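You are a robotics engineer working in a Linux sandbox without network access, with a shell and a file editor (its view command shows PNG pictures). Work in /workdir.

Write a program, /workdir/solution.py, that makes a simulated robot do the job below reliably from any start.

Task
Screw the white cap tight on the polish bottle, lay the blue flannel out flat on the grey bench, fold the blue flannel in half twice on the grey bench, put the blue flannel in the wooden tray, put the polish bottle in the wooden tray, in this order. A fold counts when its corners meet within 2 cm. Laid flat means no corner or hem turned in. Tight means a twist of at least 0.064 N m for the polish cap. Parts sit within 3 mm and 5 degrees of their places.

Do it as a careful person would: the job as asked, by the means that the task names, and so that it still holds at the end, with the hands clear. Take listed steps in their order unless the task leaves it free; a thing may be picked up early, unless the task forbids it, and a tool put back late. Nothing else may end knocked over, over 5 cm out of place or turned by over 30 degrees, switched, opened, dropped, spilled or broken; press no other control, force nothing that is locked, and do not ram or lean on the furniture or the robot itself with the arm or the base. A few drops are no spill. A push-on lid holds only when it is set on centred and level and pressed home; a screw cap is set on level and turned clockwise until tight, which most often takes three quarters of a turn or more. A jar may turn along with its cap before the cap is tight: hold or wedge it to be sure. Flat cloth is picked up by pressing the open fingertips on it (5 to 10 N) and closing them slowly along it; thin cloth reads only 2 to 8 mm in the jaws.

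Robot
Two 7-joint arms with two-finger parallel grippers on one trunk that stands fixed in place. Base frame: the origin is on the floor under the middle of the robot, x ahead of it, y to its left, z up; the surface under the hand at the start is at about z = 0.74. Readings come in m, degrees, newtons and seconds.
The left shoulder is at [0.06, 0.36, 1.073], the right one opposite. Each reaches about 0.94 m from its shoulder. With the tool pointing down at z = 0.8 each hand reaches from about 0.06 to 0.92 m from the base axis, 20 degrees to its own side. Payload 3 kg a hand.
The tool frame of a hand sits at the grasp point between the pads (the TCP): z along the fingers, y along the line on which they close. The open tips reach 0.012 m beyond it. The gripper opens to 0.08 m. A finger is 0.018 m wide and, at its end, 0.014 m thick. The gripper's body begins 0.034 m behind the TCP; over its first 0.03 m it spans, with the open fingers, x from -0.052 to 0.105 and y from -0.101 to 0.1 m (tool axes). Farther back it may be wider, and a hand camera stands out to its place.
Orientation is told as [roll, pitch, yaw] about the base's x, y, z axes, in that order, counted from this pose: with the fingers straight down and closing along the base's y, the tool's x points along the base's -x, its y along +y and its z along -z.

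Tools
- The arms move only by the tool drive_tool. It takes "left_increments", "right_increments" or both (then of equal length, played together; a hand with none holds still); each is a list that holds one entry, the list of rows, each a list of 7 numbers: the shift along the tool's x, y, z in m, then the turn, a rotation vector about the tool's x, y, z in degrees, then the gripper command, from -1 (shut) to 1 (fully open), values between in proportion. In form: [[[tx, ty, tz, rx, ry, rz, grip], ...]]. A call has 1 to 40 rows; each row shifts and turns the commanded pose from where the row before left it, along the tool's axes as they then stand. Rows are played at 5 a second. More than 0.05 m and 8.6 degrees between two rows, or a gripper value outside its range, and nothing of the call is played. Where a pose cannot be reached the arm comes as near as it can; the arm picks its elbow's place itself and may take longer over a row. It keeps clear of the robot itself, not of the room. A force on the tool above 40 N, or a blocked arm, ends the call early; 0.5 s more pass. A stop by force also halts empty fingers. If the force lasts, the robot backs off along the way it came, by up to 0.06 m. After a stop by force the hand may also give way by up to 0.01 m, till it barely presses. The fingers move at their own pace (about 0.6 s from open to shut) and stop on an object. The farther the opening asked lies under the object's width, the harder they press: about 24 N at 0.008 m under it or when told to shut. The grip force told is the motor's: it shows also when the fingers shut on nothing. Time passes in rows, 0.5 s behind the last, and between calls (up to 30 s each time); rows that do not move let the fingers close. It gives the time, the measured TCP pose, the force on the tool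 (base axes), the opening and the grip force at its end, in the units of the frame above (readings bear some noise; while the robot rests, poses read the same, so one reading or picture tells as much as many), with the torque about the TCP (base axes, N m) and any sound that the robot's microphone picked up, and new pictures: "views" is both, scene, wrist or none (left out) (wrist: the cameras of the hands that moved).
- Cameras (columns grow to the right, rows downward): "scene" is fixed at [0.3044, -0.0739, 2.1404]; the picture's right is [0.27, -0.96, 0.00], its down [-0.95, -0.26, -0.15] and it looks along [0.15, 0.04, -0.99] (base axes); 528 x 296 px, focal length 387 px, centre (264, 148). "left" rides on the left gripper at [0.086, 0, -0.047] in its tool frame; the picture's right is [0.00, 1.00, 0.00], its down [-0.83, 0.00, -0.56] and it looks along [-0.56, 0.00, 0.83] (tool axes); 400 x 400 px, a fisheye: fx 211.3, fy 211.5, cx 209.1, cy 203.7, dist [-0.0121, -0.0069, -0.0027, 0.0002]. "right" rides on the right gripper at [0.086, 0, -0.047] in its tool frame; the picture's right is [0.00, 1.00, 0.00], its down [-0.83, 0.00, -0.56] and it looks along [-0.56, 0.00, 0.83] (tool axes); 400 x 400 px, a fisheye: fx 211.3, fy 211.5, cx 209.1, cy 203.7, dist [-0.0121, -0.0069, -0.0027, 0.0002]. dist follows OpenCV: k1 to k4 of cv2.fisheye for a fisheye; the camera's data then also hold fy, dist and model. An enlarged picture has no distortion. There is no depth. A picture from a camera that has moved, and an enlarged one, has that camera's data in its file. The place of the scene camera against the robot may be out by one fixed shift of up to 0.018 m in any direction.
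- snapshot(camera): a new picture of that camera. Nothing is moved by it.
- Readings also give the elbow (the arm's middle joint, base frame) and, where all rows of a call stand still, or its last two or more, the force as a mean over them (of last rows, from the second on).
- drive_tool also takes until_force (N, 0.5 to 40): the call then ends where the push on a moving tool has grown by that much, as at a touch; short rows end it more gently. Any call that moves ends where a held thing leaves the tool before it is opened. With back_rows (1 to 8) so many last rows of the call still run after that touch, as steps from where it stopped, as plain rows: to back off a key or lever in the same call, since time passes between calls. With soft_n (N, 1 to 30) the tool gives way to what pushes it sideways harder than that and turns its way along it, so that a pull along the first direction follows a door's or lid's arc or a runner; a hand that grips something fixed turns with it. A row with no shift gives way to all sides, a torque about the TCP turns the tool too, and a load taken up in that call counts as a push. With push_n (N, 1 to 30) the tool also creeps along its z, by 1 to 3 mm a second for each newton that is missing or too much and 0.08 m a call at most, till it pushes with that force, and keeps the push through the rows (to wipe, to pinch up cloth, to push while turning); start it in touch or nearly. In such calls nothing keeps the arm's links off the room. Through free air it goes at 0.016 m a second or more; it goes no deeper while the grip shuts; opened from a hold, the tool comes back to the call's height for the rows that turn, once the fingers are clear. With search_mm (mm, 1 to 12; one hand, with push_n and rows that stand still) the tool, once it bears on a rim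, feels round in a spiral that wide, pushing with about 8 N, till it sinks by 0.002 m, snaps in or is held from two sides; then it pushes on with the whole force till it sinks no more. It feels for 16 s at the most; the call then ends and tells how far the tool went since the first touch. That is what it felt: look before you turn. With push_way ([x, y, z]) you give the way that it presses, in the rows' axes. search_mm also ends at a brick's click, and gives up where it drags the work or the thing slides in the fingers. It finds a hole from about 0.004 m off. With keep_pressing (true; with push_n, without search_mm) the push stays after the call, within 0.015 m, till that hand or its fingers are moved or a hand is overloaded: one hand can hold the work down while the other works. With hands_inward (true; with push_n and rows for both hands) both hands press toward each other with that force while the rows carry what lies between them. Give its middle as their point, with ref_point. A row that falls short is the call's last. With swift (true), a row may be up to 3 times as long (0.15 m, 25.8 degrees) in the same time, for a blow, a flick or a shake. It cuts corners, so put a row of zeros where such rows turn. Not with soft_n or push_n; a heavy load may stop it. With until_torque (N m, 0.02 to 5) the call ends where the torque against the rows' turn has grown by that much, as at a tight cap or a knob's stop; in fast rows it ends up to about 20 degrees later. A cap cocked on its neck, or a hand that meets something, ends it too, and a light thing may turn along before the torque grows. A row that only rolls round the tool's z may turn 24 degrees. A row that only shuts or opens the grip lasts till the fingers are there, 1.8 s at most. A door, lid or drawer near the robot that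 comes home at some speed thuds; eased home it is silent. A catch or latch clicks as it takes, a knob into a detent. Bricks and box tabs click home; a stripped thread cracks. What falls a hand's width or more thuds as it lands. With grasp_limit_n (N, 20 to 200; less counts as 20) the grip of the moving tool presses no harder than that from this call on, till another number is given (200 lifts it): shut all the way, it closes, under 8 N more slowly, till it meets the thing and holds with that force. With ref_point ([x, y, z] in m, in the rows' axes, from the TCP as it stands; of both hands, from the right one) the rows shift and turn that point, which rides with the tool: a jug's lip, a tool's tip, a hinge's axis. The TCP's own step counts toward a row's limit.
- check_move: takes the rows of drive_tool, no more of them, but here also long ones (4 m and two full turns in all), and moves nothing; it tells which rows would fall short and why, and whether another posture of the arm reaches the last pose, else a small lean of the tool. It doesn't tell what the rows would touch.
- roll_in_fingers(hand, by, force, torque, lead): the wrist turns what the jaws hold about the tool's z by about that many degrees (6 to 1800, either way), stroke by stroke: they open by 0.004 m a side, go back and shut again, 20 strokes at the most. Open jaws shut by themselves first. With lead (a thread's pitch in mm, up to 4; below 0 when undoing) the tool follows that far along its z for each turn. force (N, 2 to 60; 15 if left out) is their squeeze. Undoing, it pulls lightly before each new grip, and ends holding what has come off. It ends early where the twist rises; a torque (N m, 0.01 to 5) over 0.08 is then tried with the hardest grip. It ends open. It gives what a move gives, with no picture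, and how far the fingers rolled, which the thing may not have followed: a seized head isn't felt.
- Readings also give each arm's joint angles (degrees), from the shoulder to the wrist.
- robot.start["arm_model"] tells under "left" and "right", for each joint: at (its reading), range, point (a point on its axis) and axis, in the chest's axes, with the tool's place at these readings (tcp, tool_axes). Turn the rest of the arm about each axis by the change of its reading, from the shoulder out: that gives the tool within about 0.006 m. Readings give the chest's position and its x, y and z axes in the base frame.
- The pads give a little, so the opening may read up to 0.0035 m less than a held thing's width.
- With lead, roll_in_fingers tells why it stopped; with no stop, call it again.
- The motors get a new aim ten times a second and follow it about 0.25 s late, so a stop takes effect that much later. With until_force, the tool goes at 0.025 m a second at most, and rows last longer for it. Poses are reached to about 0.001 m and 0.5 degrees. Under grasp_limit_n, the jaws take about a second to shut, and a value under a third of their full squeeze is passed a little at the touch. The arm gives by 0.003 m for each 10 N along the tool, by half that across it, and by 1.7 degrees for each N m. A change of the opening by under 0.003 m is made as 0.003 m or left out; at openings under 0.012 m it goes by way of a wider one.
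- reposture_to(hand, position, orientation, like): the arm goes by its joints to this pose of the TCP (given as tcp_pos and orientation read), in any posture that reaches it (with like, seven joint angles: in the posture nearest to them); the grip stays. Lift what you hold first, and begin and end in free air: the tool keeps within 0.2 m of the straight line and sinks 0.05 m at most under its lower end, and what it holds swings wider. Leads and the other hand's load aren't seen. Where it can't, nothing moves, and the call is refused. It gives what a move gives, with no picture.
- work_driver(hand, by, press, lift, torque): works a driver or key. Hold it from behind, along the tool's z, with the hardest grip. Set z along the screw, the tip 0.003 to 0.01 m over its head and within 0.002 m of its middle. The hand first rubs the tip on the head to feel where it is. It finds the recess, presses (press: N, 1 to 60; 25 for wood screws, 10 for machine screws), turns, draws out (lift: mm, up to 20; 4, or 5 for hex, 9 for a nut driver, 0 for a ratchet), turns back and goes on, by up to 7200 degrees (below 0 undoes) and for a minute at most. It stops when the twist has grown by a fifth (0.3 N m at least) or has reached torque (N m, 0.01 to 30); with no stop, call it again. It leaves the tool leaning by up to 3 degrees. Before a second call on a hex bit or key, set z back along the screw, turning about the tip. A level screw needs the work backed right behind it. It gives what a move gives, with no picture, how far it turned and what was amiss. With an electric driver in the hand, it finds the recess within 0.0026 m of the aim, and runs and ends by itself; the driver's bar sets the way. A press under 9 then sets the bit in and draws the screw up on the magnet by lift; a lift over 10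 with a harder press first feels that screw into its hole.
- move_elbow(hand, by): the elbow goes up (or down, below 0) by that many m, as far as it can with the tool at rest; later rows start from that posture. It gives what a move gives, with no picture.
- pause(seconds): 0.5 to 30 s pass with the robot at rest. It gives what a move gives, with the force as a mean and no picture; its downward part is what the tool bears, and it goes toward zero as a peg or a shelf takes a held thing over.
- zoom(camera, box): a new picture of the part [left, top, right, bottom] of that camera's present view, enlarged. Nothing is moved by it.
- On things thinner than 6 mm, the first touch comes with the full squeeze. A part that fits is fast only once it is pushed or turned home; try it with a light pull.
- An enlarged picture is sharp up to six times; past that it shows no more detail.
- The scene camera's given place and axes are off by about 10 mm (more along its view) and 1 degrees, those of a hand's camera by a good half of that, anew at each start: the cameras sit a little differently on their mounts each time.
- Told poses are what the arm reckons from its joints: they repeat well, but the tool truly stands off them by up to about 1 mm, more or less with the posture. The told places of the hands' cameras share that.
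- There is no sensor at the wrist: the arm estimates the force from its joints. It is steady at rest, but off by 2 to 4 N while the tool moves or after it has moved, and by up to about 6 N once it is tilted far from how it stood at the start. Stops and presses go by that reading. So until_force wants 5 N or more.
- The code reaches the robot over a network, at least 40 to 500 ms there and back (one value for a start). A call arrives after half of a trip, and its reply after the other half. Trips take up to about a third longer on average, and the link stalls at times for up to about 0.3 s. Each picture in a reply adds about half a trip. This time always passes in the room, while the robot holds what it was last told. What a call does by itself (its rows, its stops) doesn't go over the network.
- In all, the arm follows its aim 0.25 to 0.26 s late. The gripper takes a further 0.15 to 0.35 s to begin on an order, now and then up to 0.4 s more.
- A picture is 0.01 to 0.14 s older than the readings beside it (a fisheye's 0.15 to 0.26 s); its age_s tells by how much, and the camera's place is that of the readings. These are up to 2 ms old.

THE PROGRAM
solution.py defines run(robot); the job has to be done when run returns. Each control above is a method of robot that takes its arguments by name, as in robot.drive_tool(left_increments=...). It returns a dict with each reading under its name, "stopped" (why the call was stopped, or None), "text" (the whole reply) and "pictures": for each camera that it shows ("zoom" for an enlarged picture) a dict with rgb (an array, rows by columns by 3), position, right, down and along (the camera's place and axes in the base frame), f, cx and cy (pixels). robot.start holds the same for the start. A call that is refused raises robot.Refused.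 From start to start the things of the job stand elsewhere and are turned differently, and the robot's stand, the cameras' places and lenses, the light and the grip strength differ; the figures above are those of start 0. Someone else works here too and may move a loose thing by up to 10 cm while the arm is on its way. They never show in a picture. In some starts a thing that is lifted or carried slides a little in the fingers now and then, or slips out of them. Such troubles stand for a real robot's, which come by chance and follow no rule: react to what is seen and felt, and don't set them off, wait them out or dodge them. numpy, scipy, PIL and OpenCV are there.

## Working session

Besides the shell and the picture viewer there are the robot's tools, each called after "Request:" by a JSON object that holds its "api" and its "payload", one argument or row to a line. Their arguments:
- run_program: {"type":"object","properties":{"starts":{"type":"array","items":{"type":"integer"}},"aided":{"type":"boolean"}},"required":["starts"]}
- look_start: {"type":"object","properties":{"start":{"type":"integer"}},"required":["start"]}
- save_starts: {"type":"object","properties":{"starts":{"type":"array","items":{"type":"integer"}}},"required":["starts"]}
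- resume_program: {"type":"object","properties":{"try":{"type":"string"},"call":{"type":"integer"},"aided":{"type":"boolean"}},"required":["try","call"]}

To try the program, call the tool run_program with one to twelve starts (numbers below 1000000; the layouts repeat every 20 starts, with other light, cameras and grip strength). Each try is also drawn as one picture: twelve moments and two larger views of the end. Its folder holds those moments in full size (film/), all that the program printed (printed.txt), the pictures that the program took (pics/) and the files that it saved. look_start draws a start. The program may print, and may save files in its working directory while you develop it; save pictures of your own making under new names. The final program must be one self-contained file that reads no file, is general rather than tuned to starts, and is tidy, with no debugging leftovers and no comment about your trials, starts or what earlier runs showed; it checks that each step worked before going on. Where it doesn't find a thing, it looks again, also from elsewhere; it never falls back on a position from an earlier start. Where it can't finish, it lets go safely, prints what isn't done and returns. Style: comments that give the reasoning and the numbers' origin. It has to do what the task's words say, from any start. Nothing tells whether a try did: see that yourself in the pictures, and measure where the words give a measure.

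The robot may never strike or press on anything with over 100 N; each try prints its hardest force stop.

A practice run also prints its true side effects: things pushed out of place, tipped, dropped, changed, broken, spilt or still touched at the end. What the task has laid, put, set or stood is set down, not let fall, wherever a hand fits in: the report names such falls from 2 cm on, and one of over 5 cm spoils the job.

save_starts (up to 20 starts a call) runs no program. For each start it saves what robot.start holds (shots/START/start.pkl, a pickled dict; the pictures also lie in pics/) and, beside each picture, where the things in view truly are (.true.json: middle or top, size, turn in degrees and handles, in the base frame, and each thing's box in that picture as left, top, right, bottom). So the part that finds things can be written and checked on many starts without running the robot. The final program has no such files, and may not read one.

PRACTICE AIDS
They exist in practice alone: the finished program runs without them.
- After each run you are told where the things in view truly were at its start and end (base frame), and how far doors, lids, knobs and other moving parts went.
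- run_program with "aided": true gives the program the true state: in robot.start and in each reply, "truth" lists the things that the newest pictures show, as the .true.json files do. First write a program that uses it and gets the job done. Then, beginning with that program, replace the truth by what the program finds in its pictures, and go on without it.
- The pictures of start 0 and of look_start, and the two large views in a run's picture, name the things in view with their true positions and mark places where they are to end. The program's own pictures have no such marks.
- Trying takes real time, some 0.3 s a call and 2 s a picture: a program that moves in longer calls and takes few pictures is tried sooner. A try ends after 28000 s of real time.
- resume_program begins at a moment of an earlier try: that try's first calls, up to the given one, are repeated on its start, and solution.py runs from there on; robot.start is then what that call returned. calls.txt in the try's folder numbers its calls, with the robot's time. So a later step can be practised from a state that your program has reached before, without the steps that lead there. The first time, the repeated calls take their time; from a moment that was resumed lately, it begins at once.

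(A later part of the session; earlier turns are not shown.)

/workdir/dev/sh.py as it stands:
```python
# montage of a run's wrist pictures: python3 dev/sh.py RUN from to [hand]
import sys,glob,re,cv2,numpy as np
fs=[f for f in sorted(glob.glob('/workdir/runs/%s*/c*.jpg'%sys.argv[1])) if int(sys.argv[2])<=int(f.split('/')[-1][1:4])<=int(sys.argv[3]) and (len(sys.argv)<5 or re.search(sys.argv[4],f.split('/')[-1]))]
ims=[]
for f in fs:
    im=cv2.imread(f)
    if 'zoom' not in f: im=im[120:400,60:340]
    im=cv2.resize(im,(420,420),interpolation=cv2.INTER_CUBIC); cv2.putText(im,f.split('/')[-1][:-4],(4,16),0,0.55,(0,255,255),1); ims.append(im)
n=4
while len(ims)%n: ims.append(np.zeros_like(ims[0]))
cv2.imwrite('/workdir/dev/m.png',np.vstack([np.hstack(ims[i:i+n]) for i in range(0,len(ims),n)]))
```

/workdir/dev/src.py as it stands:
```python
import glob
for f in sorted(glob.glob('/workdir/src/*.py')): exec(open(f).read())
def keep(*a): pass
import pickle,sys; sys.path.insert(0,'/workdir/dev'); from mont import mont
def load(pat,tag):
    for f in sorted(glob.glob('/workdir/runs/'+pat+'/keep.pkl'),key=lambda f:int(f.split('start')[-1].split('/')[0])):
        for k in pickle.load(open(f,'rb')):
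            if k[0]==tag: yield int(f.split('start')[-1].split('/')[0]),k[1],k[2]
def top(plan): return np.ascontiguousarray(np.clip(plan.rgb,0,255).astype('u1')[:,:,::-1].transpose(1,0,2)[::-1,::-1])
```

View /workdir/dev/m2.png

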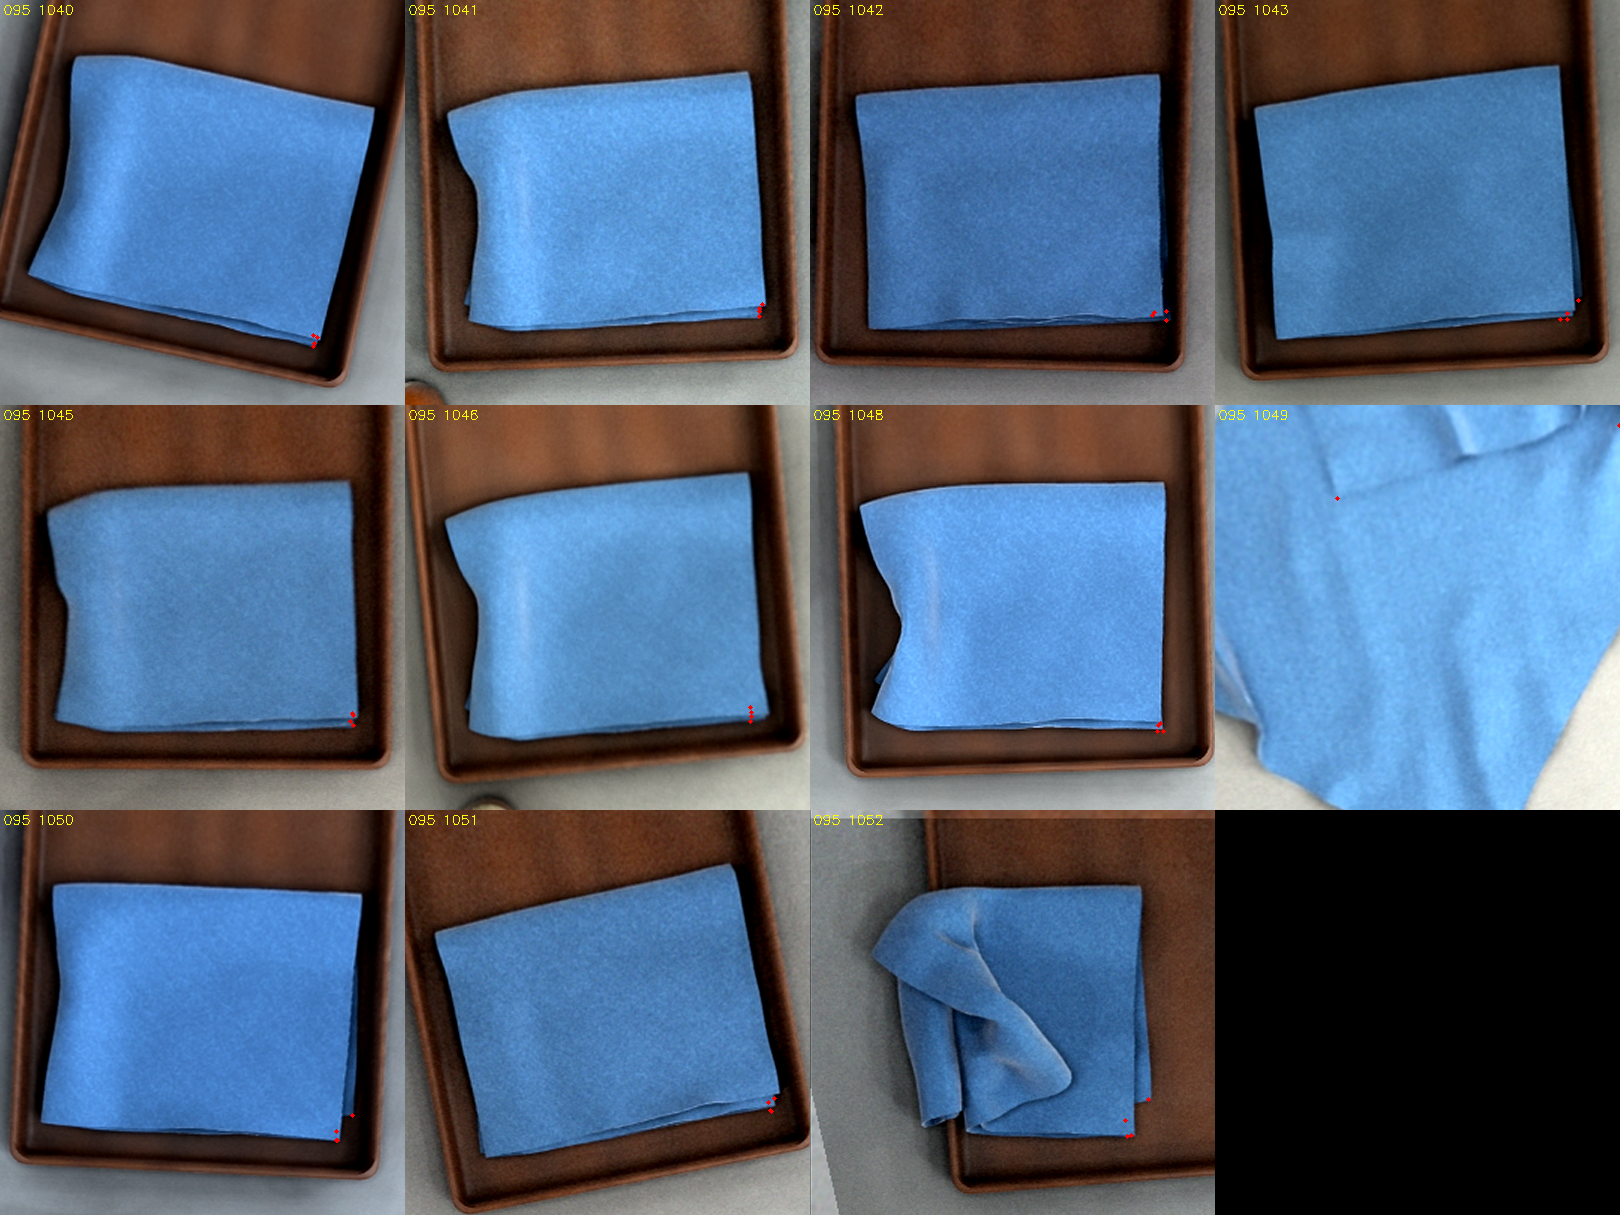

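```bash
cd /workdir; python3 dev/st.py '095_start10[45][0239]' 'swept|carry|fold_|opened|wiped|bent|flat|nearer' 'mount|nearer' | grep -v "^== 095_start1042" | cut -c1-150 | head -120; grep -h -A1 "^S fold_" runs/095*/log.txt | grep "# sheet" | cut -c1-80
```

```text
== 095_start1040
 flat    1.0 top8 z1,1,2,2 sides 312 388 308 393 w79.9
  # mount [-4.5, -3.6, -2.8, 2.6, 4.9, 6.9] 4.1 [[-2.0, -1.0], [-3.0, 2.0], [3.0, 2.0], [-3.0, 7.0]]
 swept   0.9 top27 z1,1,1,2 sides 316 346 312 350 w2.3 w2.6
 carry   0.9 top34 z1,1,2,2 sides 315 348 312 353 w2.3 w2.6
 carry   0.49 top28 z3,3,1,1 0-3 (-1,8) 1-2 (0,6) w2.3 w2.6
 fold_once 0.52 top7 z3,3,1,1 0-3 (-1,8) 1-2 (0,6) w29.7
 swept   0.5 top18 z3,3,1,1 0-3 (-2,7) 1-2 (-3,5) w6.6
 carry   0.34 top121 z3,90,84,1 (-2,6) (32,-203) (42,-203) at (336,-208) MAX 228 w6.6
 carry   0.27 top92 z3,66,57,1 (-2,7) (20,-105) (29,-107) at (336,-208) MAX 130 w6.6
 carry   0.27 top39 z3,28,13,1 (-2,7) (7,-65) (15,-69) at (336,-208) MAX 78 w6.6
 opened  0.27 top17 z2,6,12,1 (-2,6) (-2,5) (-1,3) at (335,-208) MAX 11 w79.9
 wiped   0.27 top17 z2,6,12,1 (-2,6) (-2,5) (-1,3) at (335,-208) MAX 11 w0.0
 bent    0.27 top17 z2,4,6,1 (-2,6) (-2,5) (-2,3) at (335,-208) MAX 6 w34.3
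 fold_again 0.27 top17 z2,4,6,1 (-2,6) (-2,5) (-2,3) at (335,-208) MAX 6 w34.3
 flat    1.0 top9 z9,1,4,6 sides 312 391 313 390 w0.0
  # mount [-7.6, -5.4, 12.9, -8.5, -7.6, -1.8] 8.7 [[1.0, 2.0], [-4.0, 0.0], [-1.0, 5.0], [7.0, 5.0]]
 swept   0.9 top17 z10,1,5,5 sides 311 350 312 350 w2.4 w2.2
 carry   0.9 top36 z9,1,5,5 sides 313 349 312 349 w2.4 w2.2
 carry   0.48 top28 z1,1,6,7 0-3 (-3,-8) 1-2 (3,-4) w2.4 w2.2
 fold_once 0.51 top11 z1,1,6,8 0-3 (-3,-8) 1-2 (3,-4) w30.2
 swept   0.49 top19 z1,1,6,5 0-3 (2,-8) 1-2 (3,-4) w6.4
 carry   0.33 top125 z86,1,6,101 (14,-2) (-21,202) (-24,206) at (410,-288) MAX 228 w6.4
 carry   0.26 top96 z57,1,6,74 (12,-1) (-22,107) (-25,111) at (411,-193) MAX 132 w6.4
 carry   0.26 top46 z14,1,6,34 (5,-6) (-9,66) (-12,70) at (398,-152) MAX 78 w6.4
 opened  0.26 top36 z26,1,6,16 (1,-6) (0,1) (-3,5) at (389,-87) MAX 25 w79.9
 wiped   0.26 top26 z26,1,5,14 (2,-6) (1,0) (-3,4) at (379,-90) MAX 25 w0.0
 bent    0.26 top18 z15,1,5,7 (-1,-3) (3,0) (-1,4) at (377,-88) MAX 14 w33.7
 fold_again 0.26 top18 z15,1,5,7 (-1,-3) (3,0) (-1,4) at (377,-88) MAX 14 w33.7
== 095_start1043
 flat    1.0 top7 z1,1,7,2 sides 315 391 311 393 w0.0
  # mount [-1.2, 1.6, -0.4, -5.6, -3.5, -4.1] 1.0 [[2.0, -3.0], [-0.0, 4.0], [-0.0, -3.0], [2.0, -0.0]]
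 swept   0.9 top19 z1,1,5,2 sides 317 350 313 350 w5.1 w4.7
 carry   0.9 top34 z1,1,6,2 sides 315 352 311 352 w2.3 w2.3
 carry   0.49 top28 z2,4,1,1 0-3 (-8,6) 1-2 (-1,5) w2.3 w2.3
 fold_once 0.52 top7 z2,4,1,1 0-3 (-8,6) 1-2 (-2,4) w29.6
 swept   0.5 top18 z2,2,2,1 0-3 (-8,6) 1-2 (-6,4) w7.4
 carry   0.34 top120 z2,98,98,1 (-8,6) (25,-208) (36,-210) at (442,-71) MAX 240 w7.0
 carry   0.26 top90 z2,72,72,1 (-8,6) (8,-106) (20,-110) at (442,-71) MAX 138 w7.0
 carry   0.26 top41 z2,34,27,1 (-8,6) (3,-69) (14,-76) at (442,-71) MAX 88 w7.0
 opened  0.26 top29 z2,11,29,1 (-8,5) (-11,5) (-5,-6) at (441,-70) MAX 29 w80.0
 wiped   0.27 top20 z3,5,12,1 (-8,6) (-13,7) (-10,3) at (441,-71) MAX 15 w0.0
 bent    0.26 top20 z2,4,10,1 (-9,6) (-14,7) (-11,3) at (441,-71) MAX 15 w33.5
 fold_again 0.26 top20 z2,4,10,1 (-9,6) (-14,7) (-11,3) at (441,-71) MAX 15 w33.5
== 095_start1049
 flat    0.99 top9 z1,1,9,3 sides 313 389 303 390 w79.9
  # mount [-2.4, -3.8, -2.2, -3.5, 15.3, 5.3] 24.3 [[1.0, -2.0], [-6.0, 4.0], [0.0, -4.0], [1.0, 4.0]]
 swept   0.89 top20 z1,1,8,3 sides 316 348 308 350 w2.3 w2.4
 carry   0.9 top34 z1,1,8,3 sides 315 347 307 352 w2.3 w2.4
 carry   0.5 top27 z2,1,1,1 0-3 (-4,-9) 1-2 (34,-14) w2.3 w2.4
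 fold_once 0.52 top17 z2,1,1,1 0-3 (-4,-9) 1-2 (34,-14) w30.4
 swept   0.51 top18 z2,2,1,1 0-3 (-7,-19) 1-2 (42,-2) w2.8
 carry   0.47 top120 z2,105,1,1 0-3 (-7,-19) 1-2 (40,117) w2.8
 carry   0.42 top90 z2,75,1,1 0-3 (-7,-19) 1-2 (48,219) w2.8
 carry   0.41 top38 z2,23,1,1 0-3 (-7,-19) 1-2 (45,256) w2.8
 opened  0.41 top40 z3,8,1,1 0-3 (-7,-19) 1-2 (33,259) w79.7
 wiped   0.41 top38 z2,23,1,1 0-3 (-7,-19) 1-2 (45,290) w0.0
 bent    0.41 top38 z8,22,1,1 0-3 (-5,-21) 1-2 (51,291) w34.6
 fold_again 0.41 top38 z8,22,1,1 0-3 (-5,-21) 1-2 (51,291) w34.6
  FAILED time limit
== 095_start1050
 flat    0.99 top11 z6,1,6,1 sides 313 393 304 386 w34.3
  # mount [-7.4, 2.7, 2.0, -5.0, -1.1, -2.2] 3.3 [[1.0, -2.0], [1.0, 5.0], [4.0, 1.0], [-0.0, 11.0]]
 swept   0.9 top27 z5,1,5,1 sides 317 351 308 345 w3.7 w3.1
 carry   0.9 top34 z5,1,5,1 sides 316 352 307 346 w2.6 w3.1
 carry   0.49 top29 z8,4,1,1 0-3 (-6,8) 1-2 (0,5) w2.6 w3.1
 fold_once 0.51 top8 z8,4,1,1 0-3 (-6,8) 1-2 (0,5) w29.9
 swept   0.49 top19 z9,2,1,1 0-3 (-6,8) 1-2 (-3,4) w7.5
 carry   0.33 top122 z9,97,95,1 (-6,8) (19,-203) (28,-205) at (297,-214) MAX 232 w7.5
 carry   0.25 top94 z9,68,65,1 (-6,8) (7,-101) (16,-105) at (297,-214) MAX 128 w7.5
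 carry   0.25 top41 z10,26,17,1 (-6,8) (2,-65) (11,-70) at (297,-214) MAX 80 w7.5
 opened  0.25 top30 z2,6,17,1 (-6,7) (-8,12) (-5,7) at (296,-213) MAX 18 w80.1
 wiped   0.26 top20 z2,4,13,1 (-6,7) (-9,11) (-7,8) at (296,-213) MAX 16 w0.0
 bent    0.26 top19 z2,4,9,1 (-6,7) (-9,12) (-9,10) at (296,-211) MAX 15 w33.7
 fold_again 0.26 top19 z2,4,9,1 (-6,7) (-9,12) (-9,10) at (296,-211) MAX 15 w33.7
== 095_start1052
 flat    1.0 top9 z1,1,9,1 sides 317 390 308 393 w0.0
  # mount [-2.2, 1.7, 1.1, -2.2, 5.6, 5.4] 3.6 [[2.0, -4.0], [-2.0, 3.0], [1.0, -3.0], [2.0, 3.0]]
 swept   0.91 top17 z1,1,8,1 sides 318 351 309 351 w2.3 w2.3
 carry   0.91 top35 z1,1,8,1 sides 317 352 309 352 w2.3 w2.3
 carry   0.49 top28 z2,5,1,1 0-3 (-4,6) 1-2 (0,3) w2.3 w2.3
 fold_once 0.51 top7 z2,5,1,1 0-3 (-4,6) 1-2 (0,3) w30.4
 swept   0.49 top18 z2,2,1,1 0-3 (-4,6) 1-2 (-4,3) w4.6
 carry   0.33 top120 z2,114,89,1 (-5,6) (21,-205) (50,-206) at (441,-161) MAX 240 w4.6
 carry   0.25 top92 z2,85,59,1 (-5,6) (19,-113) (47,-114) at (441,-161) MAX 147 w4.6
 carry   0.24 top40 z2,30,14,1 (-5,6) (4,-65) (15,-70) at (441,-161) MAX 79 w4.6
 opened  0.25 top31 z2,6,27,1 (-4,6) (-3,18) (-2,8) at (440,-161) MAX 27 w79.9
 wiped   0.26 top21 z2,4,13,1 (-4,6) (-4,17) (-3,14) at (440,-161) MAX 18 w0.0
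 bent    0.26 top20 z2,3,8,1 (-4,5) (-4,16) (-3,15) at (439,-163) MAX 16 w34.0
 fold_again 0.26 top20 z2,3,8,1 (-4,5) (-4,16) (-3,15) at (439,-163) MAX 16 w34.0
  FAILED the flannel does not lie in the tray
# sheet [0.196, 0.316, 0.002] [0.005, 0.006, 0.001, 0.001] [[0.332, -0.187], [0.
# sheet [0.197, 0.16, 0.001] [0.004, 0.003, 0.001, 0.003] [[0.331, -0.199], [0.3
# sheet [0.196, 0.316, 0.002] [0.003, 0.005, 0.0, 0.001] [[0.337, -0.13], [0.335
# sheet [0.197, 0.159, 0.001] [0.004, 0.003, 0.0, 0.002] [[0.336, -0.142], [0.33
# sheet [0.196, 0.317, 0.002] [0.004, 0.004, 0.0, 0.002] [[0.386, -0.068], [0.38
# sheet [0.198, 0.161, 0.001] [0.004, 0.002, 0.003, 0.004] [[0.376, -0.08], [0.3
# sheet [0.195, 0.317, 0.002] [0.004, 0.006, 0.001, 0.001] [[0.434, -0.051], [0.
# sheet [0.201, 0.16, 0.001] [0.0, 0.006, 0.001, 0.011] [[0.43, -0.064], [0.43, 
# sheet [0.197, 0.313, 0.003] [0.005, 0.006, 0.0, 0.001] [[0.288, 0.011], [0.286
# sheet [0.198, 0.159, 0.001] [0.003, 0.003, 0.001, 0.003] [[0.287, -0.001], [0.
# sheet [0.196, 0.317, 0.002] [0.005, 0.006, 0.001, 0.0] [[0.292, -0.218], [0.28
# sheet [0.198, 0.16, 0.001] [0.003, 0.002, 0.001, 0.003] [[0.286, -0.236], [0.2
# sheet [0.195, 0.315, 0.002] [0.003, 0.006, 0.0, 0.0] [[0.289, 0.114], [0.287, 
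# sheet [0.201, 0.159, 0.001] [0.001, 0.005, 0.002, 0.008] [[0.283, 0.1], [0.28,
# sheet [0.198, 0.318, 0.006] [0.003, 0.018, 0.001, 0.0] [[0.394, -0.123], [0.37
# sheet [0.208, 0.245, 0.016] [0.005, 0.04, 0.003, 0.027] [[0.391, -0.127], [0.3
# sheet [0.196, 0.318, 0.001] [0.004, 0.004, 0.001, 0.0] [[0.291, -0.187], [0.28
# sheet [0.2, 0.16, 0.001] [0.002, 0.004, 0.001, 0.011] [[0.286, -0.198], [0.285
# sheet [0.195, 0.314, 0.003] [0.004, 0.007, 0.0, 0.001] [[0.434, -0.065], [0.42
# sheet [0.196, 0.157, 0.001] [0.003, 0.003, 0.001, 0.002] [[0.422, -0.084], [0.
# sheet [0.196, 0.316, 0.001] [0.005, 0.004, 0.001, 0.0] [[0.435, -0.142], [0.43
# sheet [0.197, 0.16, 0.001] [0.003, 0.003, 0.001, 0.006] [[0.435, -0.146], [0.4
```

```bash
cd /workdir; grep -E "^# (sheet|trouble)|^apart|^take|^S look|hang_and|draw_|drag|bring" runs/095_start1049/log.txt | cut -c1-210 | head -120; python3 dev/lk.py '095_start1049' 6 270
```

```text
S look [[0.478, -0.305, 0.741], [0.571, -0.332, 0.741], [0.723, -0.343, 0.741], [0.52, -0.197, 0.744]] 0.3 0.81 sides [0.097, 0.152, 0.25, 0.116]
# sheet [0.196, 0.176, 0.031] [0.003, 0.08, 0.013, 0.039] [172.0, 145.0, 159.0, 175.0] [[0.618, -0.175], [0.406, -0.415], [0.738, -0.323], [0.663, -0.158]]
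take right 0 [0.714, -0.342] [-0.774, 0.633] 0.47903544942730636
take left -90 [0.519, -0.198] [0.811, -0.585] 0.8673014990760375
76 hang_and_lay:983 t154+4.7(24) l[0.342, -0.157, 1.129][7, 7, 135] w2.0 F[0, 1, 0] q[-4, 1, 64, 112, 5, 60, -167] r[0.343, -0.387, 1.13][-7, -7, 136] w2.3 F[0, 0, 0] q[-34, -52, 16, 152, 22, 85, -162]  
77 hang_and_lay:984 t156+2.5(7) r[0.342, -0.415, 1.13][-7, -7, 136] w2.3 F[-1, 2, 0] q[-35, -50, 13, 151, 19, 84, -165] stopped in row 9 (right hand): the force on the tool changed by as much as was asked; the 
apart 0.252 {'left': 0.002, 'right': 0.0023}
78 hang_and_lay:1002 t161+5.1(19) l[0.71, -0.15, 0.776][-2, 16, 134] w2.2 F[0, -3, 1] q[21, 75, 32, 54, -42, 44, -171] r[0.712, -0.403, 0.777][0, 0, 135] w2.3 F[-1, 2, 0] q[-28, 47, 26, 100, -30, 40, -120]  
S look [[0.381, -0.106, 0.741], [0.364, -0.419, 0.741], [0.754, -0.443, 0.749], [0.766, -0.142, 0.743]] 0.98 0.749 sides [0.313, 0.391, 0.301, 0.387]
# sheet [0.39, 0.312, 0.003] [0.004, 0.006, 0.005, 0.011] [119.0, 129.0, 95.0, 114.0] [[0.373, -0.103], [0.343, -0.415], [0.739, -0.451], [0.755, -0.139]]
90 drag:1016 t189+5.1(4) r[0.726, -0.29, 0.88][0, 0, 0] w79.9 F[-2, -2, 1] q[-13, 36, 22, 98, -17, 48, 16]  
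93 drag:1018 t195+1.8(6) r[0.761, -0.291, 0.754][0, 0, 0] w79.8 F[-4, 0, 7] q[-9, 55, 18, 85, -22, 43, 17]  
94 drag:1019 t196+1.2(2) r[0.761, -0.291, 0.856][0, 0, 0] w79.9 F[0, -1, -1] q[-11, 44, 20, 89, -18, 51, 16]  
S look [[0.408, -0.114, 0.741], [0.398, -0.427, 0.741], [0.787, -0.445, 0.749], [0.797, -0.142, 0.743]] 0.99 0.749 sides [0.313, 0.389, 0.303, 0.39]
# sheet [0.396, 0.31, 0.004] [0.002, 0.006, 0.002, 0.009] [100.0, 117.0, 81.0, 108.0] [[0.417, -0.107], [0.396, -0.413], [0.791, -0.445], [0.812, -0.133]]
# sheet [0.198, 0.318, 0.006] [0.003, 0.018, 0.001, 0.0] [[0.394, -0.123], [0.37, -0.449], [0.575, -0.44], [0.585, -0.13]]
# sheet [0.208, 0.245, 0.016] [0.005, 0.04, 0.003, 0.027] [[0.391, -0.127], [0.369, -0.475], [0.543, -0.335], [0.611, -0.134]]
# trouble a fold of the flannel has not come out even
S look [[0.387, -0.151, 0.748], [0.426, -0.146, 0.762], [0.375, -0.437, 0.741], [0.392, -0.13, 0.741]] 0.41 0.778 sides [0.042, 0.296, 0.307, 0.023]
# sheet [0.208, 0.246, 0.016] [0.004, 0.042, 0.003, 0.028] [98.0, 102.0, 180.0, 110.0] [[0.393, -0.126], [0.368, -0.477], [0.542, -0.335], [0.614, -0.135]]
137 drag:1016 t308+3.3(3) r[0.365, -0.216, 0.881][0, 0, 0] w79.8 F[0, 0, 1] q[10, -13, 18, 167, 9, 26, 19]  
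140 drag:1018 t313+1.0(1) r[0.366, -0.217, 0.752][0, 0, 0] w79.7 F[0, 0, 0] q[20, 19, -1, 162, -25, -1, 44] stopped in row 2 (right hand): the force on the tool passed its limit at 40 N (the readings are from a
141 drag:1019 t314+1.2(1) r[0.366, -0.218, 0.859][0, 0, 0] w79.8 F[0, -1, 0] q[1, -9, 27, 167, 12, 21, 17]  
S look [[0.387, -0.151, 0.748], [0.426, -0.146, 0.762], [0.375, -0.437, 0.741], [0.392, -0.13, 0.741]] 0.41 0.778 sides [0.042, 0.296, 0.307, 0.023]
# sheet [0.208, 0.246, 0.016] [0.004, 0.042, 0.003, 0.028] [105.0, 100.0, 174.0, 107.0] [[0.393, -0.127], [0.368, -0.477], [0.542, -0.335], [0.613, -0.134]]
take right 0 [0.571, -0.135] [-0.675, -0.738] 0.6840788797252589
take right -90 [0.577, -0.135] [-0.667, -0.745] 1.8236680639939782
take left 0 [0.432, -0.117] [0.499, -0.866] 0.36992394645225196
173 hang_and_lay:983 t372+3.8(19) l[0.37, -0.151, 1.11][8, -13, -122] w1.8 F[0, 1, 0] q[57, 0, 0, 116, 10, 51, -69] r[0.379, -0.36, 1.109][7, -13, 61] w0.0 F[0, 1, -1] q[-28, -44, 16, 151, 26, 79, -86] stopped 
# trouble stopped in row 16 (right hand): the held thing left the tool; the commanded pose is now the measured one
S look [[0.692, -0.244, 0.741], [0.38, -0.228, 0.755], [0.331, -0.222, 0.634], [0.435, -0.178, 0.777]] 0.31 0.782 sides [0.313, 0.131, 0.182, 0.268]
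# sheet [0.386, 0.104, 0.029] [0.08, 0.021, 0.022, 0.03] [151.0, 122.0, 149.0, 149.0] [[0.322, -0.072], [0.357, -0.291], [0.714, -0.256], [0.722, -0.258]]
183 drag:1016 t398+2.8(2) r[0.562, -0.261, 0.88][0, 0, 11] w0.0 F[0, -1, 0] q[-34, 17, 44, 134, -20, 35, 14]  
186 drag:1018 t405+3.6(14) r[0.629, -0.261, 0.756][0, 0, 11] w0.0 F[-4, -1, 8] q[-18, 41, 26, 117, -36, 29, 23]  
187 drag:1019 t406+1.2(3) r[0.629, -0.261, 0.857][0, 0, 11] w0.0 F[1, 0, -2] q[-24, 28, 34, 121, -26, 38, 16]  
S look [[0.757, -0.244, 0.741], [0.445, -0.235, 0.752], [0.318, -0.216, 0.685], [0.46, -0.093, 0.768]] 0.38 0.776 sides [0.312, 0.145, 0.205, 0.334]
# sheet [0.076, 0.426, 0.037] [0.002, 0.13, 0.275, 0.0] [180.0, 147.0, 149.0, 148.0] [[0.523, -0.121], [0.198, -0.206], [0.055, -0.174], [0.747, -0.281]]
take right 0 [0.754, -0.247] [-0.852, -0.524] 0.7970870350289389
take left -90 [0.448, -0.096] [0.557, -0.831] 0.5075988264833879
208 hang_and_lay:983 t447+4.9(30) l[0.344, -0.135, 1.13][7, 7, 136] w2.6 F[-2, 1, -1] q[14, -4, 44, 115, 10, 60, -171] r[0.342, -0.411, 1.129][-6, -8, 124] w2.9 F[-1, 0, -1] q[-142, 67, 141, 150, -26, 87, -103]
209 hang_and_lay:984 t451+4.2(18) r[0.342, -0.471, 1.13][-6, -8, 124] w2.9 F[0, 3, 0] q[-141, 71, 135, 146, -33, 93, -107] stopped in row 18 (right hand): the force on the tool changed by as much as was asked; 
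apart 0.33099999999999996 {'left': 0.0026, 'right': 0.0029}
210 hang_and_lay:1002 t456+4.8(25) l[0.662, -0.152, 0.778][0, 4, 135] w2.6 F[-1, -1, -1] q[26, 70, 25, 56, -28, 55, -174] r[0.663, -0.482, 0.777][0, 0, 124] w2.9 F[-1, 2, 0] q[-67, 66, 62, 106, -71, 58, -96]  
S look [[0.71, -0.512, 0.755], [0.455, -0.367, 0.742], [0.431, -0.224, 0.741], [0.712, -0.161, 0.741]] 0.74 0.766 sides [0.294, 0.145, 0.288, 0.351]
# sheet [0.293, 0.309, 0.01] [0.018, 0.0, 0.0, 0.031] [126.0, 109.0, 193.0, 104.0] [[0.398, -0.164], [0.421, -0.439], [0.695, -0.476], [0.71, -0.132]]
take right 0 [0.707, -0.164] [-0.862, -0.506] 1.2412859342206657
take right -90 [0.706, -0.156] [-0.839, -0.544] 3.0
take left 0 [0.419, -0.189] [0.635, -0.773] 1.428099412292851
252 hang_and_lay:983 t530+5.5(28) l[0.344, -0.152, 1.13][7, -7, -135] w2.8 F[0, 0, 0] q[-24, 31, 97, 111, -30, 65, -53] r[0.344, -0.392, 1.13][7, -7, 45] w2.2 F[0, -1, 0] q[-6, -50, -5, 152, 6, 79, -56]  
253 hang_and_lay:984 t532+2.0(8) r[0.344, -0.41, 1.13][7, -7, 44] w2.2 F[-1, 2, -1] q[-7, -49, -8, 152, 4, 80, -57] stopped in row 7 (right hand): the force on the tool changed by as much as was asked; the comm
apart 0.25229999999999997 {'left': 0.0028, 'right': 0.0022}
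254 hang_and_lay:1002 t537+5.0(26) l[0.71, -0.151, 0.778][16, 2, -135] w2.8 F[0, 0, 2] q[16, 79, 44, 53, -55, 48, -78] r[0.71, -0.403, 0.778][0, 0, 45] w2.2 F[0, 1, 0] q[-4, 42, 0, 102, 0, 35, -48]  
S look [[0.38, -0.388, 0.749], [0.439, -0.084, 0.745], [0.751, -0.158, 0.742], [0.743, -0.445, 0.742]] 0.91 0.764 sides [0.31, 0.321, 0.287, 0.368]
# sheet [0.361, 0.312, 0.007] [0.001, 0.002, 0.013, 0.005] [116.0, 118.0, 109.0, 119.0] [[0.442, -0.081], [0.375, -0.384], [0.738, -0.458], [0.787, -0.149]]
267 drag:1016 t568+3.5(4) r[0.768, -0.159, 0.88][0, 0, 16] w0.0 F[0, -1, 0] q[11, 46, 7, 78, -6, 56, 3]  
270 drag:1018 t576+3.0(12) r[0.821, -0.164, 0.755][0, 0, 16] w0.0 F[-1, -1, 4] q[12, 73, 5, 48, -6, 59, 1]  
271 drag:1019 t577+1.2(3) r[0.821, -0.165, 0.857][0, 0, 16] w0.0 F[0, -1, 0] q[11, 61, 6, 55, -5, 64, 1]  
S look [[0.403, -0.358, 0.749], [0.492, -0.061, 0.745], [0.807, -0.158, 0.742], [0.769, -0.45, 0.743]] 0.91 0.767 sides [0.31, 0.33, 0.294, 0.377]
# sheet [0.366, 0.309, 0.01] [0.002, 0.003, 0.01, 0.002] [113.0, 118.0, 106.0, 138.0] [[0.494, -0.058], [0.399, -0.355], [0.763, -0.46], [0.833, -0.16]]
274 drag:1016 t584+3.7(4) r[0.816, -0.169, 0.88][0, -12, 14] w0.0 F[-1, 1, 0] q[10, 49, 5, 77, -6, 43, 3]  
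277 drag:1018 t591+2.8(12) r[0.864, -0.172, 0.756][0, -12, 14] w0.0 F[-2, -1, 4] q[11, 76, 5, 46, -6, 46, 1]  
278 drag:1019 t592+1.2(4) r[0.864, -0.172, 0.858][0, -12, 14] w0.0 F[-1, -1, 0] q[10, 62, 5, 56, -5, 50, 1]  
S look [[0.437, -0.337, 0.749], [0.539, -0.091, 0.774], [0.854, -0.161, 0.742], [0.795, -0.447, 0.743]] 0.88 0.774 sides [0.267, 0.324, 0.292, 0.375]
# sheet [0.361, 0.306, 0.01] [0.022, 0.002, 0.01, 0.006] [141.0, 118.0, 162.0, 137.0] [[0.544, -0.051], [0.434, -0.333], [0.776, -0.455], [0.885, -0.166]]
281 drag:1016 t598+2.5(3) r[0.534, -0.108, 0.88][0, 0, 28] w0.0 F[0, -1, 1] q[14, 16, 14, 130, -7, 35, 5]  
284 drag:1018 t606+3.1(13) r[0.533, -0.165, 0.754][0, 0, 28] w0.0 F[0, 2, 4] q[12, 31, 8, 132, -13, 18, 4]  
285 drag:1019 t608+1.4(4) r[0.533, -0.165, 0.858][0, 0, 28] w0.0 F[0, -1, 0] q[8, 15, 14, 135, -7, 30, 0]  
S look [[0.436, -0.339, 0.749], [0.525, -0.083, 0.746], [0.851, -0.157, 0.742], [0.795, -0.447, 0.743]] 0.86 0.765 sides [0.271, 0.334, 0.295, 0.375]
# sheet [0.358, 0.298, 0.011] [0.008, 0.003, 0.01, 0.001] [172.0, 115.0, 158.0, 124.0] [[0.541, -0.073], [0.43, -0.333], [0.777, -0.455], [0.881, -0.158]]
288 drag:1016 t613+2.5(2) r[0.534, -0.109, 0.88][0, 0, 28] w0.0 F[0, -2, 2] q[12, 16, 16, 130, -8, 35, 5]  
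291 drag:1018 t622+3.0(10) r[0.533, -0.159, 0.754][0, 0, 28] w0.0 F[0, 3, 4] q[12, 31, 9, 132, -15, 18, 6]  
292 drag:1019 t623+1.3(4) r[0.533, -0.16, 0.857][0, 0, 28] w0.0 F[-1, 0, -1] q[7, 16, 15, 135, -8, 30, 1]  
S look [[0.436, -0.339, 0.749], [0.519, -0.132, 0.744], [0.851, -0.157, 0.741], [0.795, -0.447, 0.743]] 0.81 0.769 sides [0.223, 0.333, 0.295, 0.375]
# sheet [0.36, 0.282, 0.009] [0.015, 0.008, 0.01, 0.016] [167.0, 116.0, 163.0, 127.0] [[0.534, -0.114], [0.425, -0.332], [0.778, -0.455], [0.885, -0.142]]
take right 0 [0.867, -0.166] [-0.933, -0.36] 0.7890590189348032
take left -90 [0.522, -0.128] [0.54, -0.842] 3.0
313 hang_and_lay:983 t664+5.9(30) l[0.344, -0.134, 1.13][7, 7, 136] w2.5 F[-1, 1, 0] q[2, -5, 55, 116, 11, 59, -172] r[0.344, -0.413, 1.129][-7, -7, 136] w2.2 F[0, -1, -2] q[-51, -54, 25, 150, 28, 89, -174]  
314 hang_and_lay:984 t667+3.3(14) r[0.344, -0.458, 1.13][-7, -7, 135] w2.2 F[0, 2, 0] q[-54, -49, 22, 148, 24, 86, -178] stopped in row 14 (right hand): the force on the tool changed by as much as was asked; th
apart 0.3169 {'left': 0.0026, 'right': 0.0022}
315 hang_and_lay:1002 t672+5.0(23) l[0.662, -0.15, 0.777][0, 4, 135] w2.6 F[-1, -2, 0] q[23, 71, 31, 56, -34, 56, -172] r[0.662, -0.466, 0.776][0, 0, 135] w2.2 F[-1, 2, 0] q[-43, 44, 33, 110, -39, 37, -120]  
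S look [[0.492, -0.081, 0.748], [0.633, -0.166, 0.741], [0.729, -0.517, 0.742], [0.421, -0.461, 0.744]] 0.79 0.763 sides [0.165, 0.364, 0.313, 0.387]
# sheet [0.255, 0.376, 0.015] [0.017, 0.007, 0.002, 0.006] [116.0, 112.0, 177.0, 147.0] [[0.493, -0.063], [0.417, -0.465], [0.706, -0.519], [0.693, -0.156]]
take right 0 [0.488, -0.085] [0.59, -0.807] 0.8937837378391242
take right -90 [0.496, -0.093] [0.475, -0.88] 0.9761003126070953
take right 0 [0.496, -0.095] [0.477, -0.879] 1.0728363686149485
# trouble the flannel is not where it was
S look [[0.511, -0.307, 0.748], [0.632, -0.166, 0.741], [0.728, -0.517, 0.742], [0.421, -0.459, 0.744]] 0.65 0.771 sides [0.186, 0.364, 0.312, 0.177]
# sheet [0.261, 0.299, 0.017] [0.0, 0.007, 0.002, 0.0] [161.0, 105.0, 175.0, 197.0] [[0.469, -0.207], [0.416, -0.464], [0.711, -0.517], [0.695, -0.176]]
take right 0 [0.677, -0.181] [-0.73, -0.684] 3.0
take left -90 [0.476, -0.233] [0.682, -0.732] 1.1168780184602793
take left 0 [0.496, -0.225] [0.578, -0.816] 2.1738039019654205
403 hang_and_lay:983 t830+4.5(19) l[0.344, -0.158, 1.131][7, -7, -136] w1.9 F[0, -8, 0] q[-20, 3, 81, 112, 3, 59, -76] r[0.342, -0.385, 1.129][-5, -9, 120] w2.6 F[0, 9, 1] q[-41, -55, 21, 152, 27, 87, -151]  
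404 hang_and_lay:984 t832+2.0(6) r[0.342, -0.401, 1.13][-5, -9, 119] w2.5 F[0, 8, 0] q[-41, -53, 19, 151, 25, 86, -152] stopped in row 7 (right hand): the force on the tool changed by as much as was asked; the 
apart 0.2355 {'left': 0.0019, 'right': 0.0025}
405 hang_and_lay:1002 t837+5.1(21) l[0.71, -0.149, 0.778][16, 2, -135] w1.9 F[0, -8, 0] q[19, 75, 35, 55, -44, 45, -80] r[0.712, -0.387, 0.779][0, 0, 119] w2.6 F[0, 10, 0] q[-33, 50, 34, 100, -39, 43, -98]  
S look [[0.646, -0.244, 0.744], [0.694, -0.432, 0.741], [0.389, -0.346, 0.741], [0.534, -0.072, 0.744]] 0.77 0.773 sides [0.194, 0.317, 0.31, 0.205]
# sheet [0.32, 0.302, 0.025] [0.014, 0.0, 0.049, 0.001] [103.0, 141.0, 170.0, 132.0] [[0.535, -0.06], [0.39, -0.339], [0.723, -0.521], [0.753, -0.202]]
417 drag:1016 t863+3.9(3) r[0.53, -0.106, 0.88][0, 0, 28] w0.0 F[0, -2, 1] q[-22, 24, 50, 129, -29, 39, 20]  
420 drag:1018 t871+3.0(8) r[0.53, -0.16, 0.754][0, 0, 29] w0.0 F[0, 2, 5] q[-14, 37, 32, 129, -47, 25, 27]  
421 drag:1019 t872+1.4(3) r[0.53, -0.161, 0.859][0, 0, 29] w0.0 F[-1, 0, 0] q[-26, 22, 47, 134, -30, 34, 15]  
S look [[0.645, -0.244, 0.745], [0.694, -0.432, 0.741], [0.389, -0.346, 0.741], [0.529, -0.106, 0.745]] 0.73 0.773 sides [0.194, 0.317, 0.278, 0.18]
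# sheet [0.314, 0.299, 0.02] [0.034, 0.008, 0.048, 0.002] [109.0, 124.0, 170.0, 128.0] [[0.554, -0.078], [0.383, -0.335], [0.726, -0.52], [0.758, -0.205]]
take right 0 [0.744, -0.2] [-0.908, -0.418] 2.1989416775071042
```

View /workdir/dev/m.png

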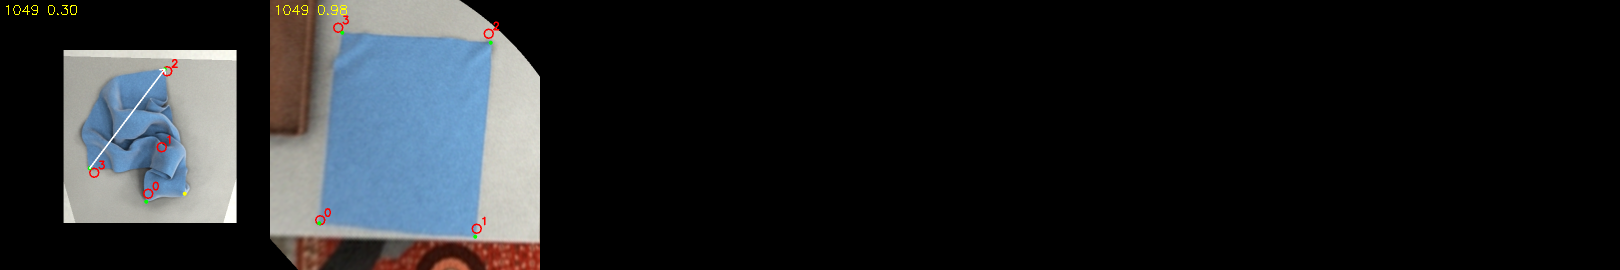

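```bash
cd /workdir; grep -n -B14 -A30 "^S flat" runs/095_start1049/log.txt | cut -c1-230 | sed -n 1,46p; python3 dev/sh.py 095_start1049 95 125 'right|left|zoom'
```

```text
105-# sheet [0.39, 0.312, 0.003] [0.004, 0.006, 0.005, 0.011] [119.0, 129.0, 95.0, 114.0] [[0.373, -0.103], [0.343, -0.415], [0.739, -0.451], [0.755, -0.139]]
106-90 drag:1016 t189+5.1(4) r[0.726, -0.29, 0.88][0, 0, 0] w79.9 F[-2, -2, 1] q[-13, 36, 22, 98, -17, 48, 16]  
107-91 press:796 t191+1.4(1) r[0.725, -0.29, 0.769][0, 0, 0] w79.9 F[0, 0, 1] q[-11, 48, 19, 97, -22, 39, 19]  
108-92 press:797 t193+2.5(4) r[0.726, -0.29, 0.754][0, 0, 0] w79.9 F[0, -1, 2] q[-11, 50, 18, 96, -22, 38, 19] stopped in row 9 (right hand): the force on the tool changed by as much as was asked; the commanded pose now l 
109-93 drag:1018 t195+1.8(6) r[0.761, -0.291, 0.754][0, 0, 0] w79.8 F[-4, 0, 7] q[-9, 55, 18, 85, -22, 43, 17]  
110-94 drag:1019 t196+1.2(2) r[0.761, -0.291, 0.856][0, 0, 0] w79.9 F[0, -1, -1] q[-11, 44, 20, 89, -18, 51, 16]  
111-95 survey:714 t199+3.0(4) r[0.509, -0.277, 1.114][0, 0, 0] w79.9 F[-1, 0, 0] q[-19, -20, 27, 131, 10, 67, 3]  
112-S look [[0.408, -0.114, 0.741], [0.398, -0.427, 0.741], [0.787, -0.445, 0.749], [0.797, -0.142, 0.743]] 0.99 0.749 sides [0.313, 0.389, 0.303, 0.39]
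113-# sheet [0.396, 0.31, 0.004] [0.002, 0.006, 0.002, 0.009] [100.0, 117.0, 81.0, 108.0] [[0.417, -0.107], [0.396, -0.413], [0.791, -0.445], [0.812, -0.133]]
114-97 survey:714 t202+2.5(3) r[0.552, -0.447, 1.115][0, 0, 0] w79.9 F[0, 0, 1] q[-26, -10, 15, 124, 3, 66, -12]  
115-98 survey:714 t203+1.7(2) r[0.556, -0.443, 1.115][0, 0, 0] w79.9 F[-1, -1, 0] q[-26, -10, 16, 123, 3, 67, -12]  
116-99 survey:714 t205+1.6(2) r[0.555, -0.444, 1.115][0, 0, 0] w79.9 F[0, 0, 0] q[-26, -10, 16, 122, 3, 67, -12]  
117-100 survey:714 t207+1.7(2) r[0.557, -0.442, 1.115][0, 0, 0] w79.9 F[0, -1, 0] q[-26, -10, 16, 123, 3, 66, -12]  
118-102 survey:714 t213+6.1(6) r[0.657, -0.274, 1.114][0, 0, 180] w79.9 F[0, -2, 1] q[-12, 9, 21, 102, -3, 70, -169]  
119:S flat [[0.408, -0.114, 0.741], [0.398, -0.427, 0.741], [0.787, -0.445, 0.749], [0.797, -0.142, 0.743]] 0.99 0.749 sides [0.313, 0.389, 0.303, 0.39]
120-# mount [-2.4, -3.8, -2.2, -3.5, 15.3, 5.3] 24.3 [[1.0, -2.0], [-6.0, 4.0], [0.0, -4.0], [1.0, 4.0]]
121-104 fold_once:1168 t217+4.5(4) l[0.604, -0.142, 0.949][0, 0, -93] w52.3 F[0, 0, 0] q[14, 51, 44, 73, -35, 70, -34] r[0.59, -0.42, 0.951][0, 0, 87] w51.8 F[0, 0, 0] q[-16, 7, 10, 130, -1, 44, -93]  
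122-105 gather:1129 t219+1.6(2) l[0.603, -0.145, 0.766][0, 0, -93] w52.3 F[0, 1, 0] q[18, 66, 37, 72, -42, 55, -32] r[0.588, -0.42, 0.765][0, 0, 87] w51.8 F[0, 0, 0] q[-16, 31, 8, 129, -12, 21, -85]  
123-106 gather:1131 t221+2.5(4) l[0.604, -0.143, 0.754][0, 0, -93] w52.3 F[0, 1, 1] q[18, 68, 37, 71, -42, 54, -32] stopped in row 10 (left hand): the force on the tool changed by as much as was asked; the commanded pose now l 
124-107 gather:1131 t223+2.1(5) r[0.589, -0.42, 0.754][0, 0, 87] w51.8 F[1, -1, 1] q[-16, 33, 8, 128, -12, 20, -84] stopped in row 8 (right hand): the force on the tool changed by as much as was asked; the commanded pose now l 
125-108 shut:1140 t230+6.4(21) l[0.605, -0.145, 0.754][0, 0, -93] w2.3 F[0, 1, 7] q[18, 68, 36, 70, -42, 55, -31] r[0.589, -0.42, 0.754][0, 0, 87] w2.4 F[1, -1, 6] q[-16, 33, 8, 128, -12, 20, -85]  
126-S swept [[0.43, -0.117, 0.741], [0.425, -0.433, 0.741], [0.773, -0.446, 0.748], [0.78, -0.138, 0.743]] 0.89 0.76 sides [0.316, 0.348, 0.308, 0.351]
127-109 carry:1121 t231+1.4(7) l[0.604, -0.144, 0.771][0, 0, -93] w2.3 F[0, 1, 1] q[18, 66, 37, 71, -42, 56, -32] r[0.588, -0.42, 0.772][0, 0, 87] w2.4 F[-1, 0, 0] q[-17, 30, 9, 129, -12, 22, -85]  
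128-S carry [[0.428, -0.119, 0.741], [0.427, -0.434, 0.741], [0.774, -0.445, 0.748], [0.78, -0.138, 0.743]] 0.9 0.774 sides [0.315, 0.347, 0.307, 0.353]
129-110 carry:1121 t240+8.7(36) l[0.428, -0.145, 0.768][0, 0, -90] w2.3 F[-1, 1, 0] q[19, 49, 36, 106, -44, 40, -9] r[0.428, -0.42, 0.768][0, 0, 90] w2.4 F[-1, 0, 1] q[-15, 17, 3, 158, -12, 5, -90]  
130-111 carry:1121 t243+2.8(13) l[0.569, -0.145, 0.764][0, 0, -90] w2.3 F[-1, 1, 0] q[18, 62, 36, 80, -41, 51, -25] r[0.569, -0.421, 0.764][0, 0, 90] w2.4 F[-1, -1, 1] q[-14, 29, 6, 133, -10, 18, -89]  
131-S carry [[0.39, -0.132, 0.742], [0.412, -0.448, 0.741], [0.378, -0.434, 0.741], [0.394, -0.123, 0.741]] 0.5 0.767 sides [0.317, 0.037, 0.311, 0.01]
132-112 fold_once:1182 t245+2.4(7) l[0.569, -0.144, 0.88][0, 0, -90] w30.4 F[-1, 1, 1] q[15, 50, 40, 83, -35, 59, -27] r[0.57, -0.422, 0.88][0, 0, 90] w30.4 F[0, 0, 0] q[-19, 12, 11, 135, -4, 33, -93]  
133-113 park:231 t250+4.6(5) l[0.36, 0.619, 1.0][0, 0, -90] w30.4 F[0, 1, 1] q[-53, -21, 12, 152, 6, 49, -136]  
134-114 survey:714 t252+2.8(4) r[0.47, -0.275, 1.115][0, 0, 90] w30.4 F[1, -1, 0] q[-10, -26, 20, 137, 9, 68, -86]  
135-S fold_once [[0.39, -0.132, 0.742], [0.412, -0.448, 0.741], [0.378, -0.434, 0.741], [0.394, -0.123, 0.741]] 0.52 0.757 sides [0.317, 0.037, 0.311, 0.01]
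136-# sheet [0.198, 0.318, 0.006] [0.003, 0.018, 0.001, 0.0] [[0.394, -0.123], [0.37, -0.449], [0.575, -0.44], [0.585, -0.13]]
137-# twill 0.003008809408605406 0.0004190246504309407
138-117 fold_again:1229 t258+5.2(6) r[0.45, -0.432, 0.87][3, 0, 0] w44.4 F[0, 0, 0] q[-22, -2, 12, 156, 8, 26, -17]  
139-118 gather:1129 t259+1.2(1) r[0.449, -0.429, 0.765][3, 0, 0] w44.4 F[0, -1, 2] q[-21, 20, 9, 154, -1, 8, -11]  
140-119 gather:1131 t261+2.1(4) r[0.451, -0.429, 0.754][3, 0, 0] w44.4 F[0, -1, 1] q[-21, 22, 9, 153, -2, 6, -12] stopped in row 8 (right hand): the force on the tool changed by as much as was asked; the commanded pose now l 
141-120 shut:1140 t270+9.4(31) r[0.451, -0.429, 0.754][3, 0, 1] w2.8 F[-1, -1, 6] q[-21, 22, 8, 153, -2, 6, -12]  
142-S swept [[0.385, -0.149, 0.742], [0.421, -0.442, 0.742], [0.379, -0.44, 0.741], [0.392, -0.13, 0.741]] 0.51 0.758 sides [0.295, 0.042, 0.31, 0.02]
143-121 carry:1238 t274+3.6(13) r[0.451, -0.311, 0.857][0, 0, 0] w2.8 F[0, -1, -1] q[-5, 0, 12, 157, 0, 22, 7]  
144-S carry [[0.385, -0.149, 0.742], [0.419, -0.323, 0.845], [0.379, -0.44, 0.741], [0.392, -0.13, 0.741]] 0.47 0.86 sides [0.205, 0.162, 0.31, 0.02]
145-122 carry:1238 t277+2.7(10) r[0.457, -0.208, 0.827][0, 0, 0] w2.8 F[0, -1, 0] q[4, 10, 15, 151, -8, 19, 26]  
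146-S carry [[0.385, -0.149, 0.742], [0.427, -0.221, 0.815], [0.379, -0.44, 0.741], [0.392, -0.13, 0.741]] 0.42 0.83 sides [0.111, 0.236, 0.31, 0.02]
147-123 carry:1238 t279+2.2(8) r[0.456, -0.173, 0.775][0, 0, 0] w2.8 F[0, -2, 0] q[13, 21, 9, 147, -16, 13, 37]  
148-S carry [[0.385, -0.149, 0.742], [0.424, -0.185, 0.763], [0.379, -0.441, 0.741], [0.392, -0.13, 0.741]] 0.41 0.778 sides [0.057, 0.261, 0.311, 0.02]
149-124 fold_again:1249 t281+2.0(6) r[0.456, -0.173, 0.775][0, 0, 0] w79.7 F[0, -1, 0] q[13, 21, 9, 147, -16, 13, 37]  
```

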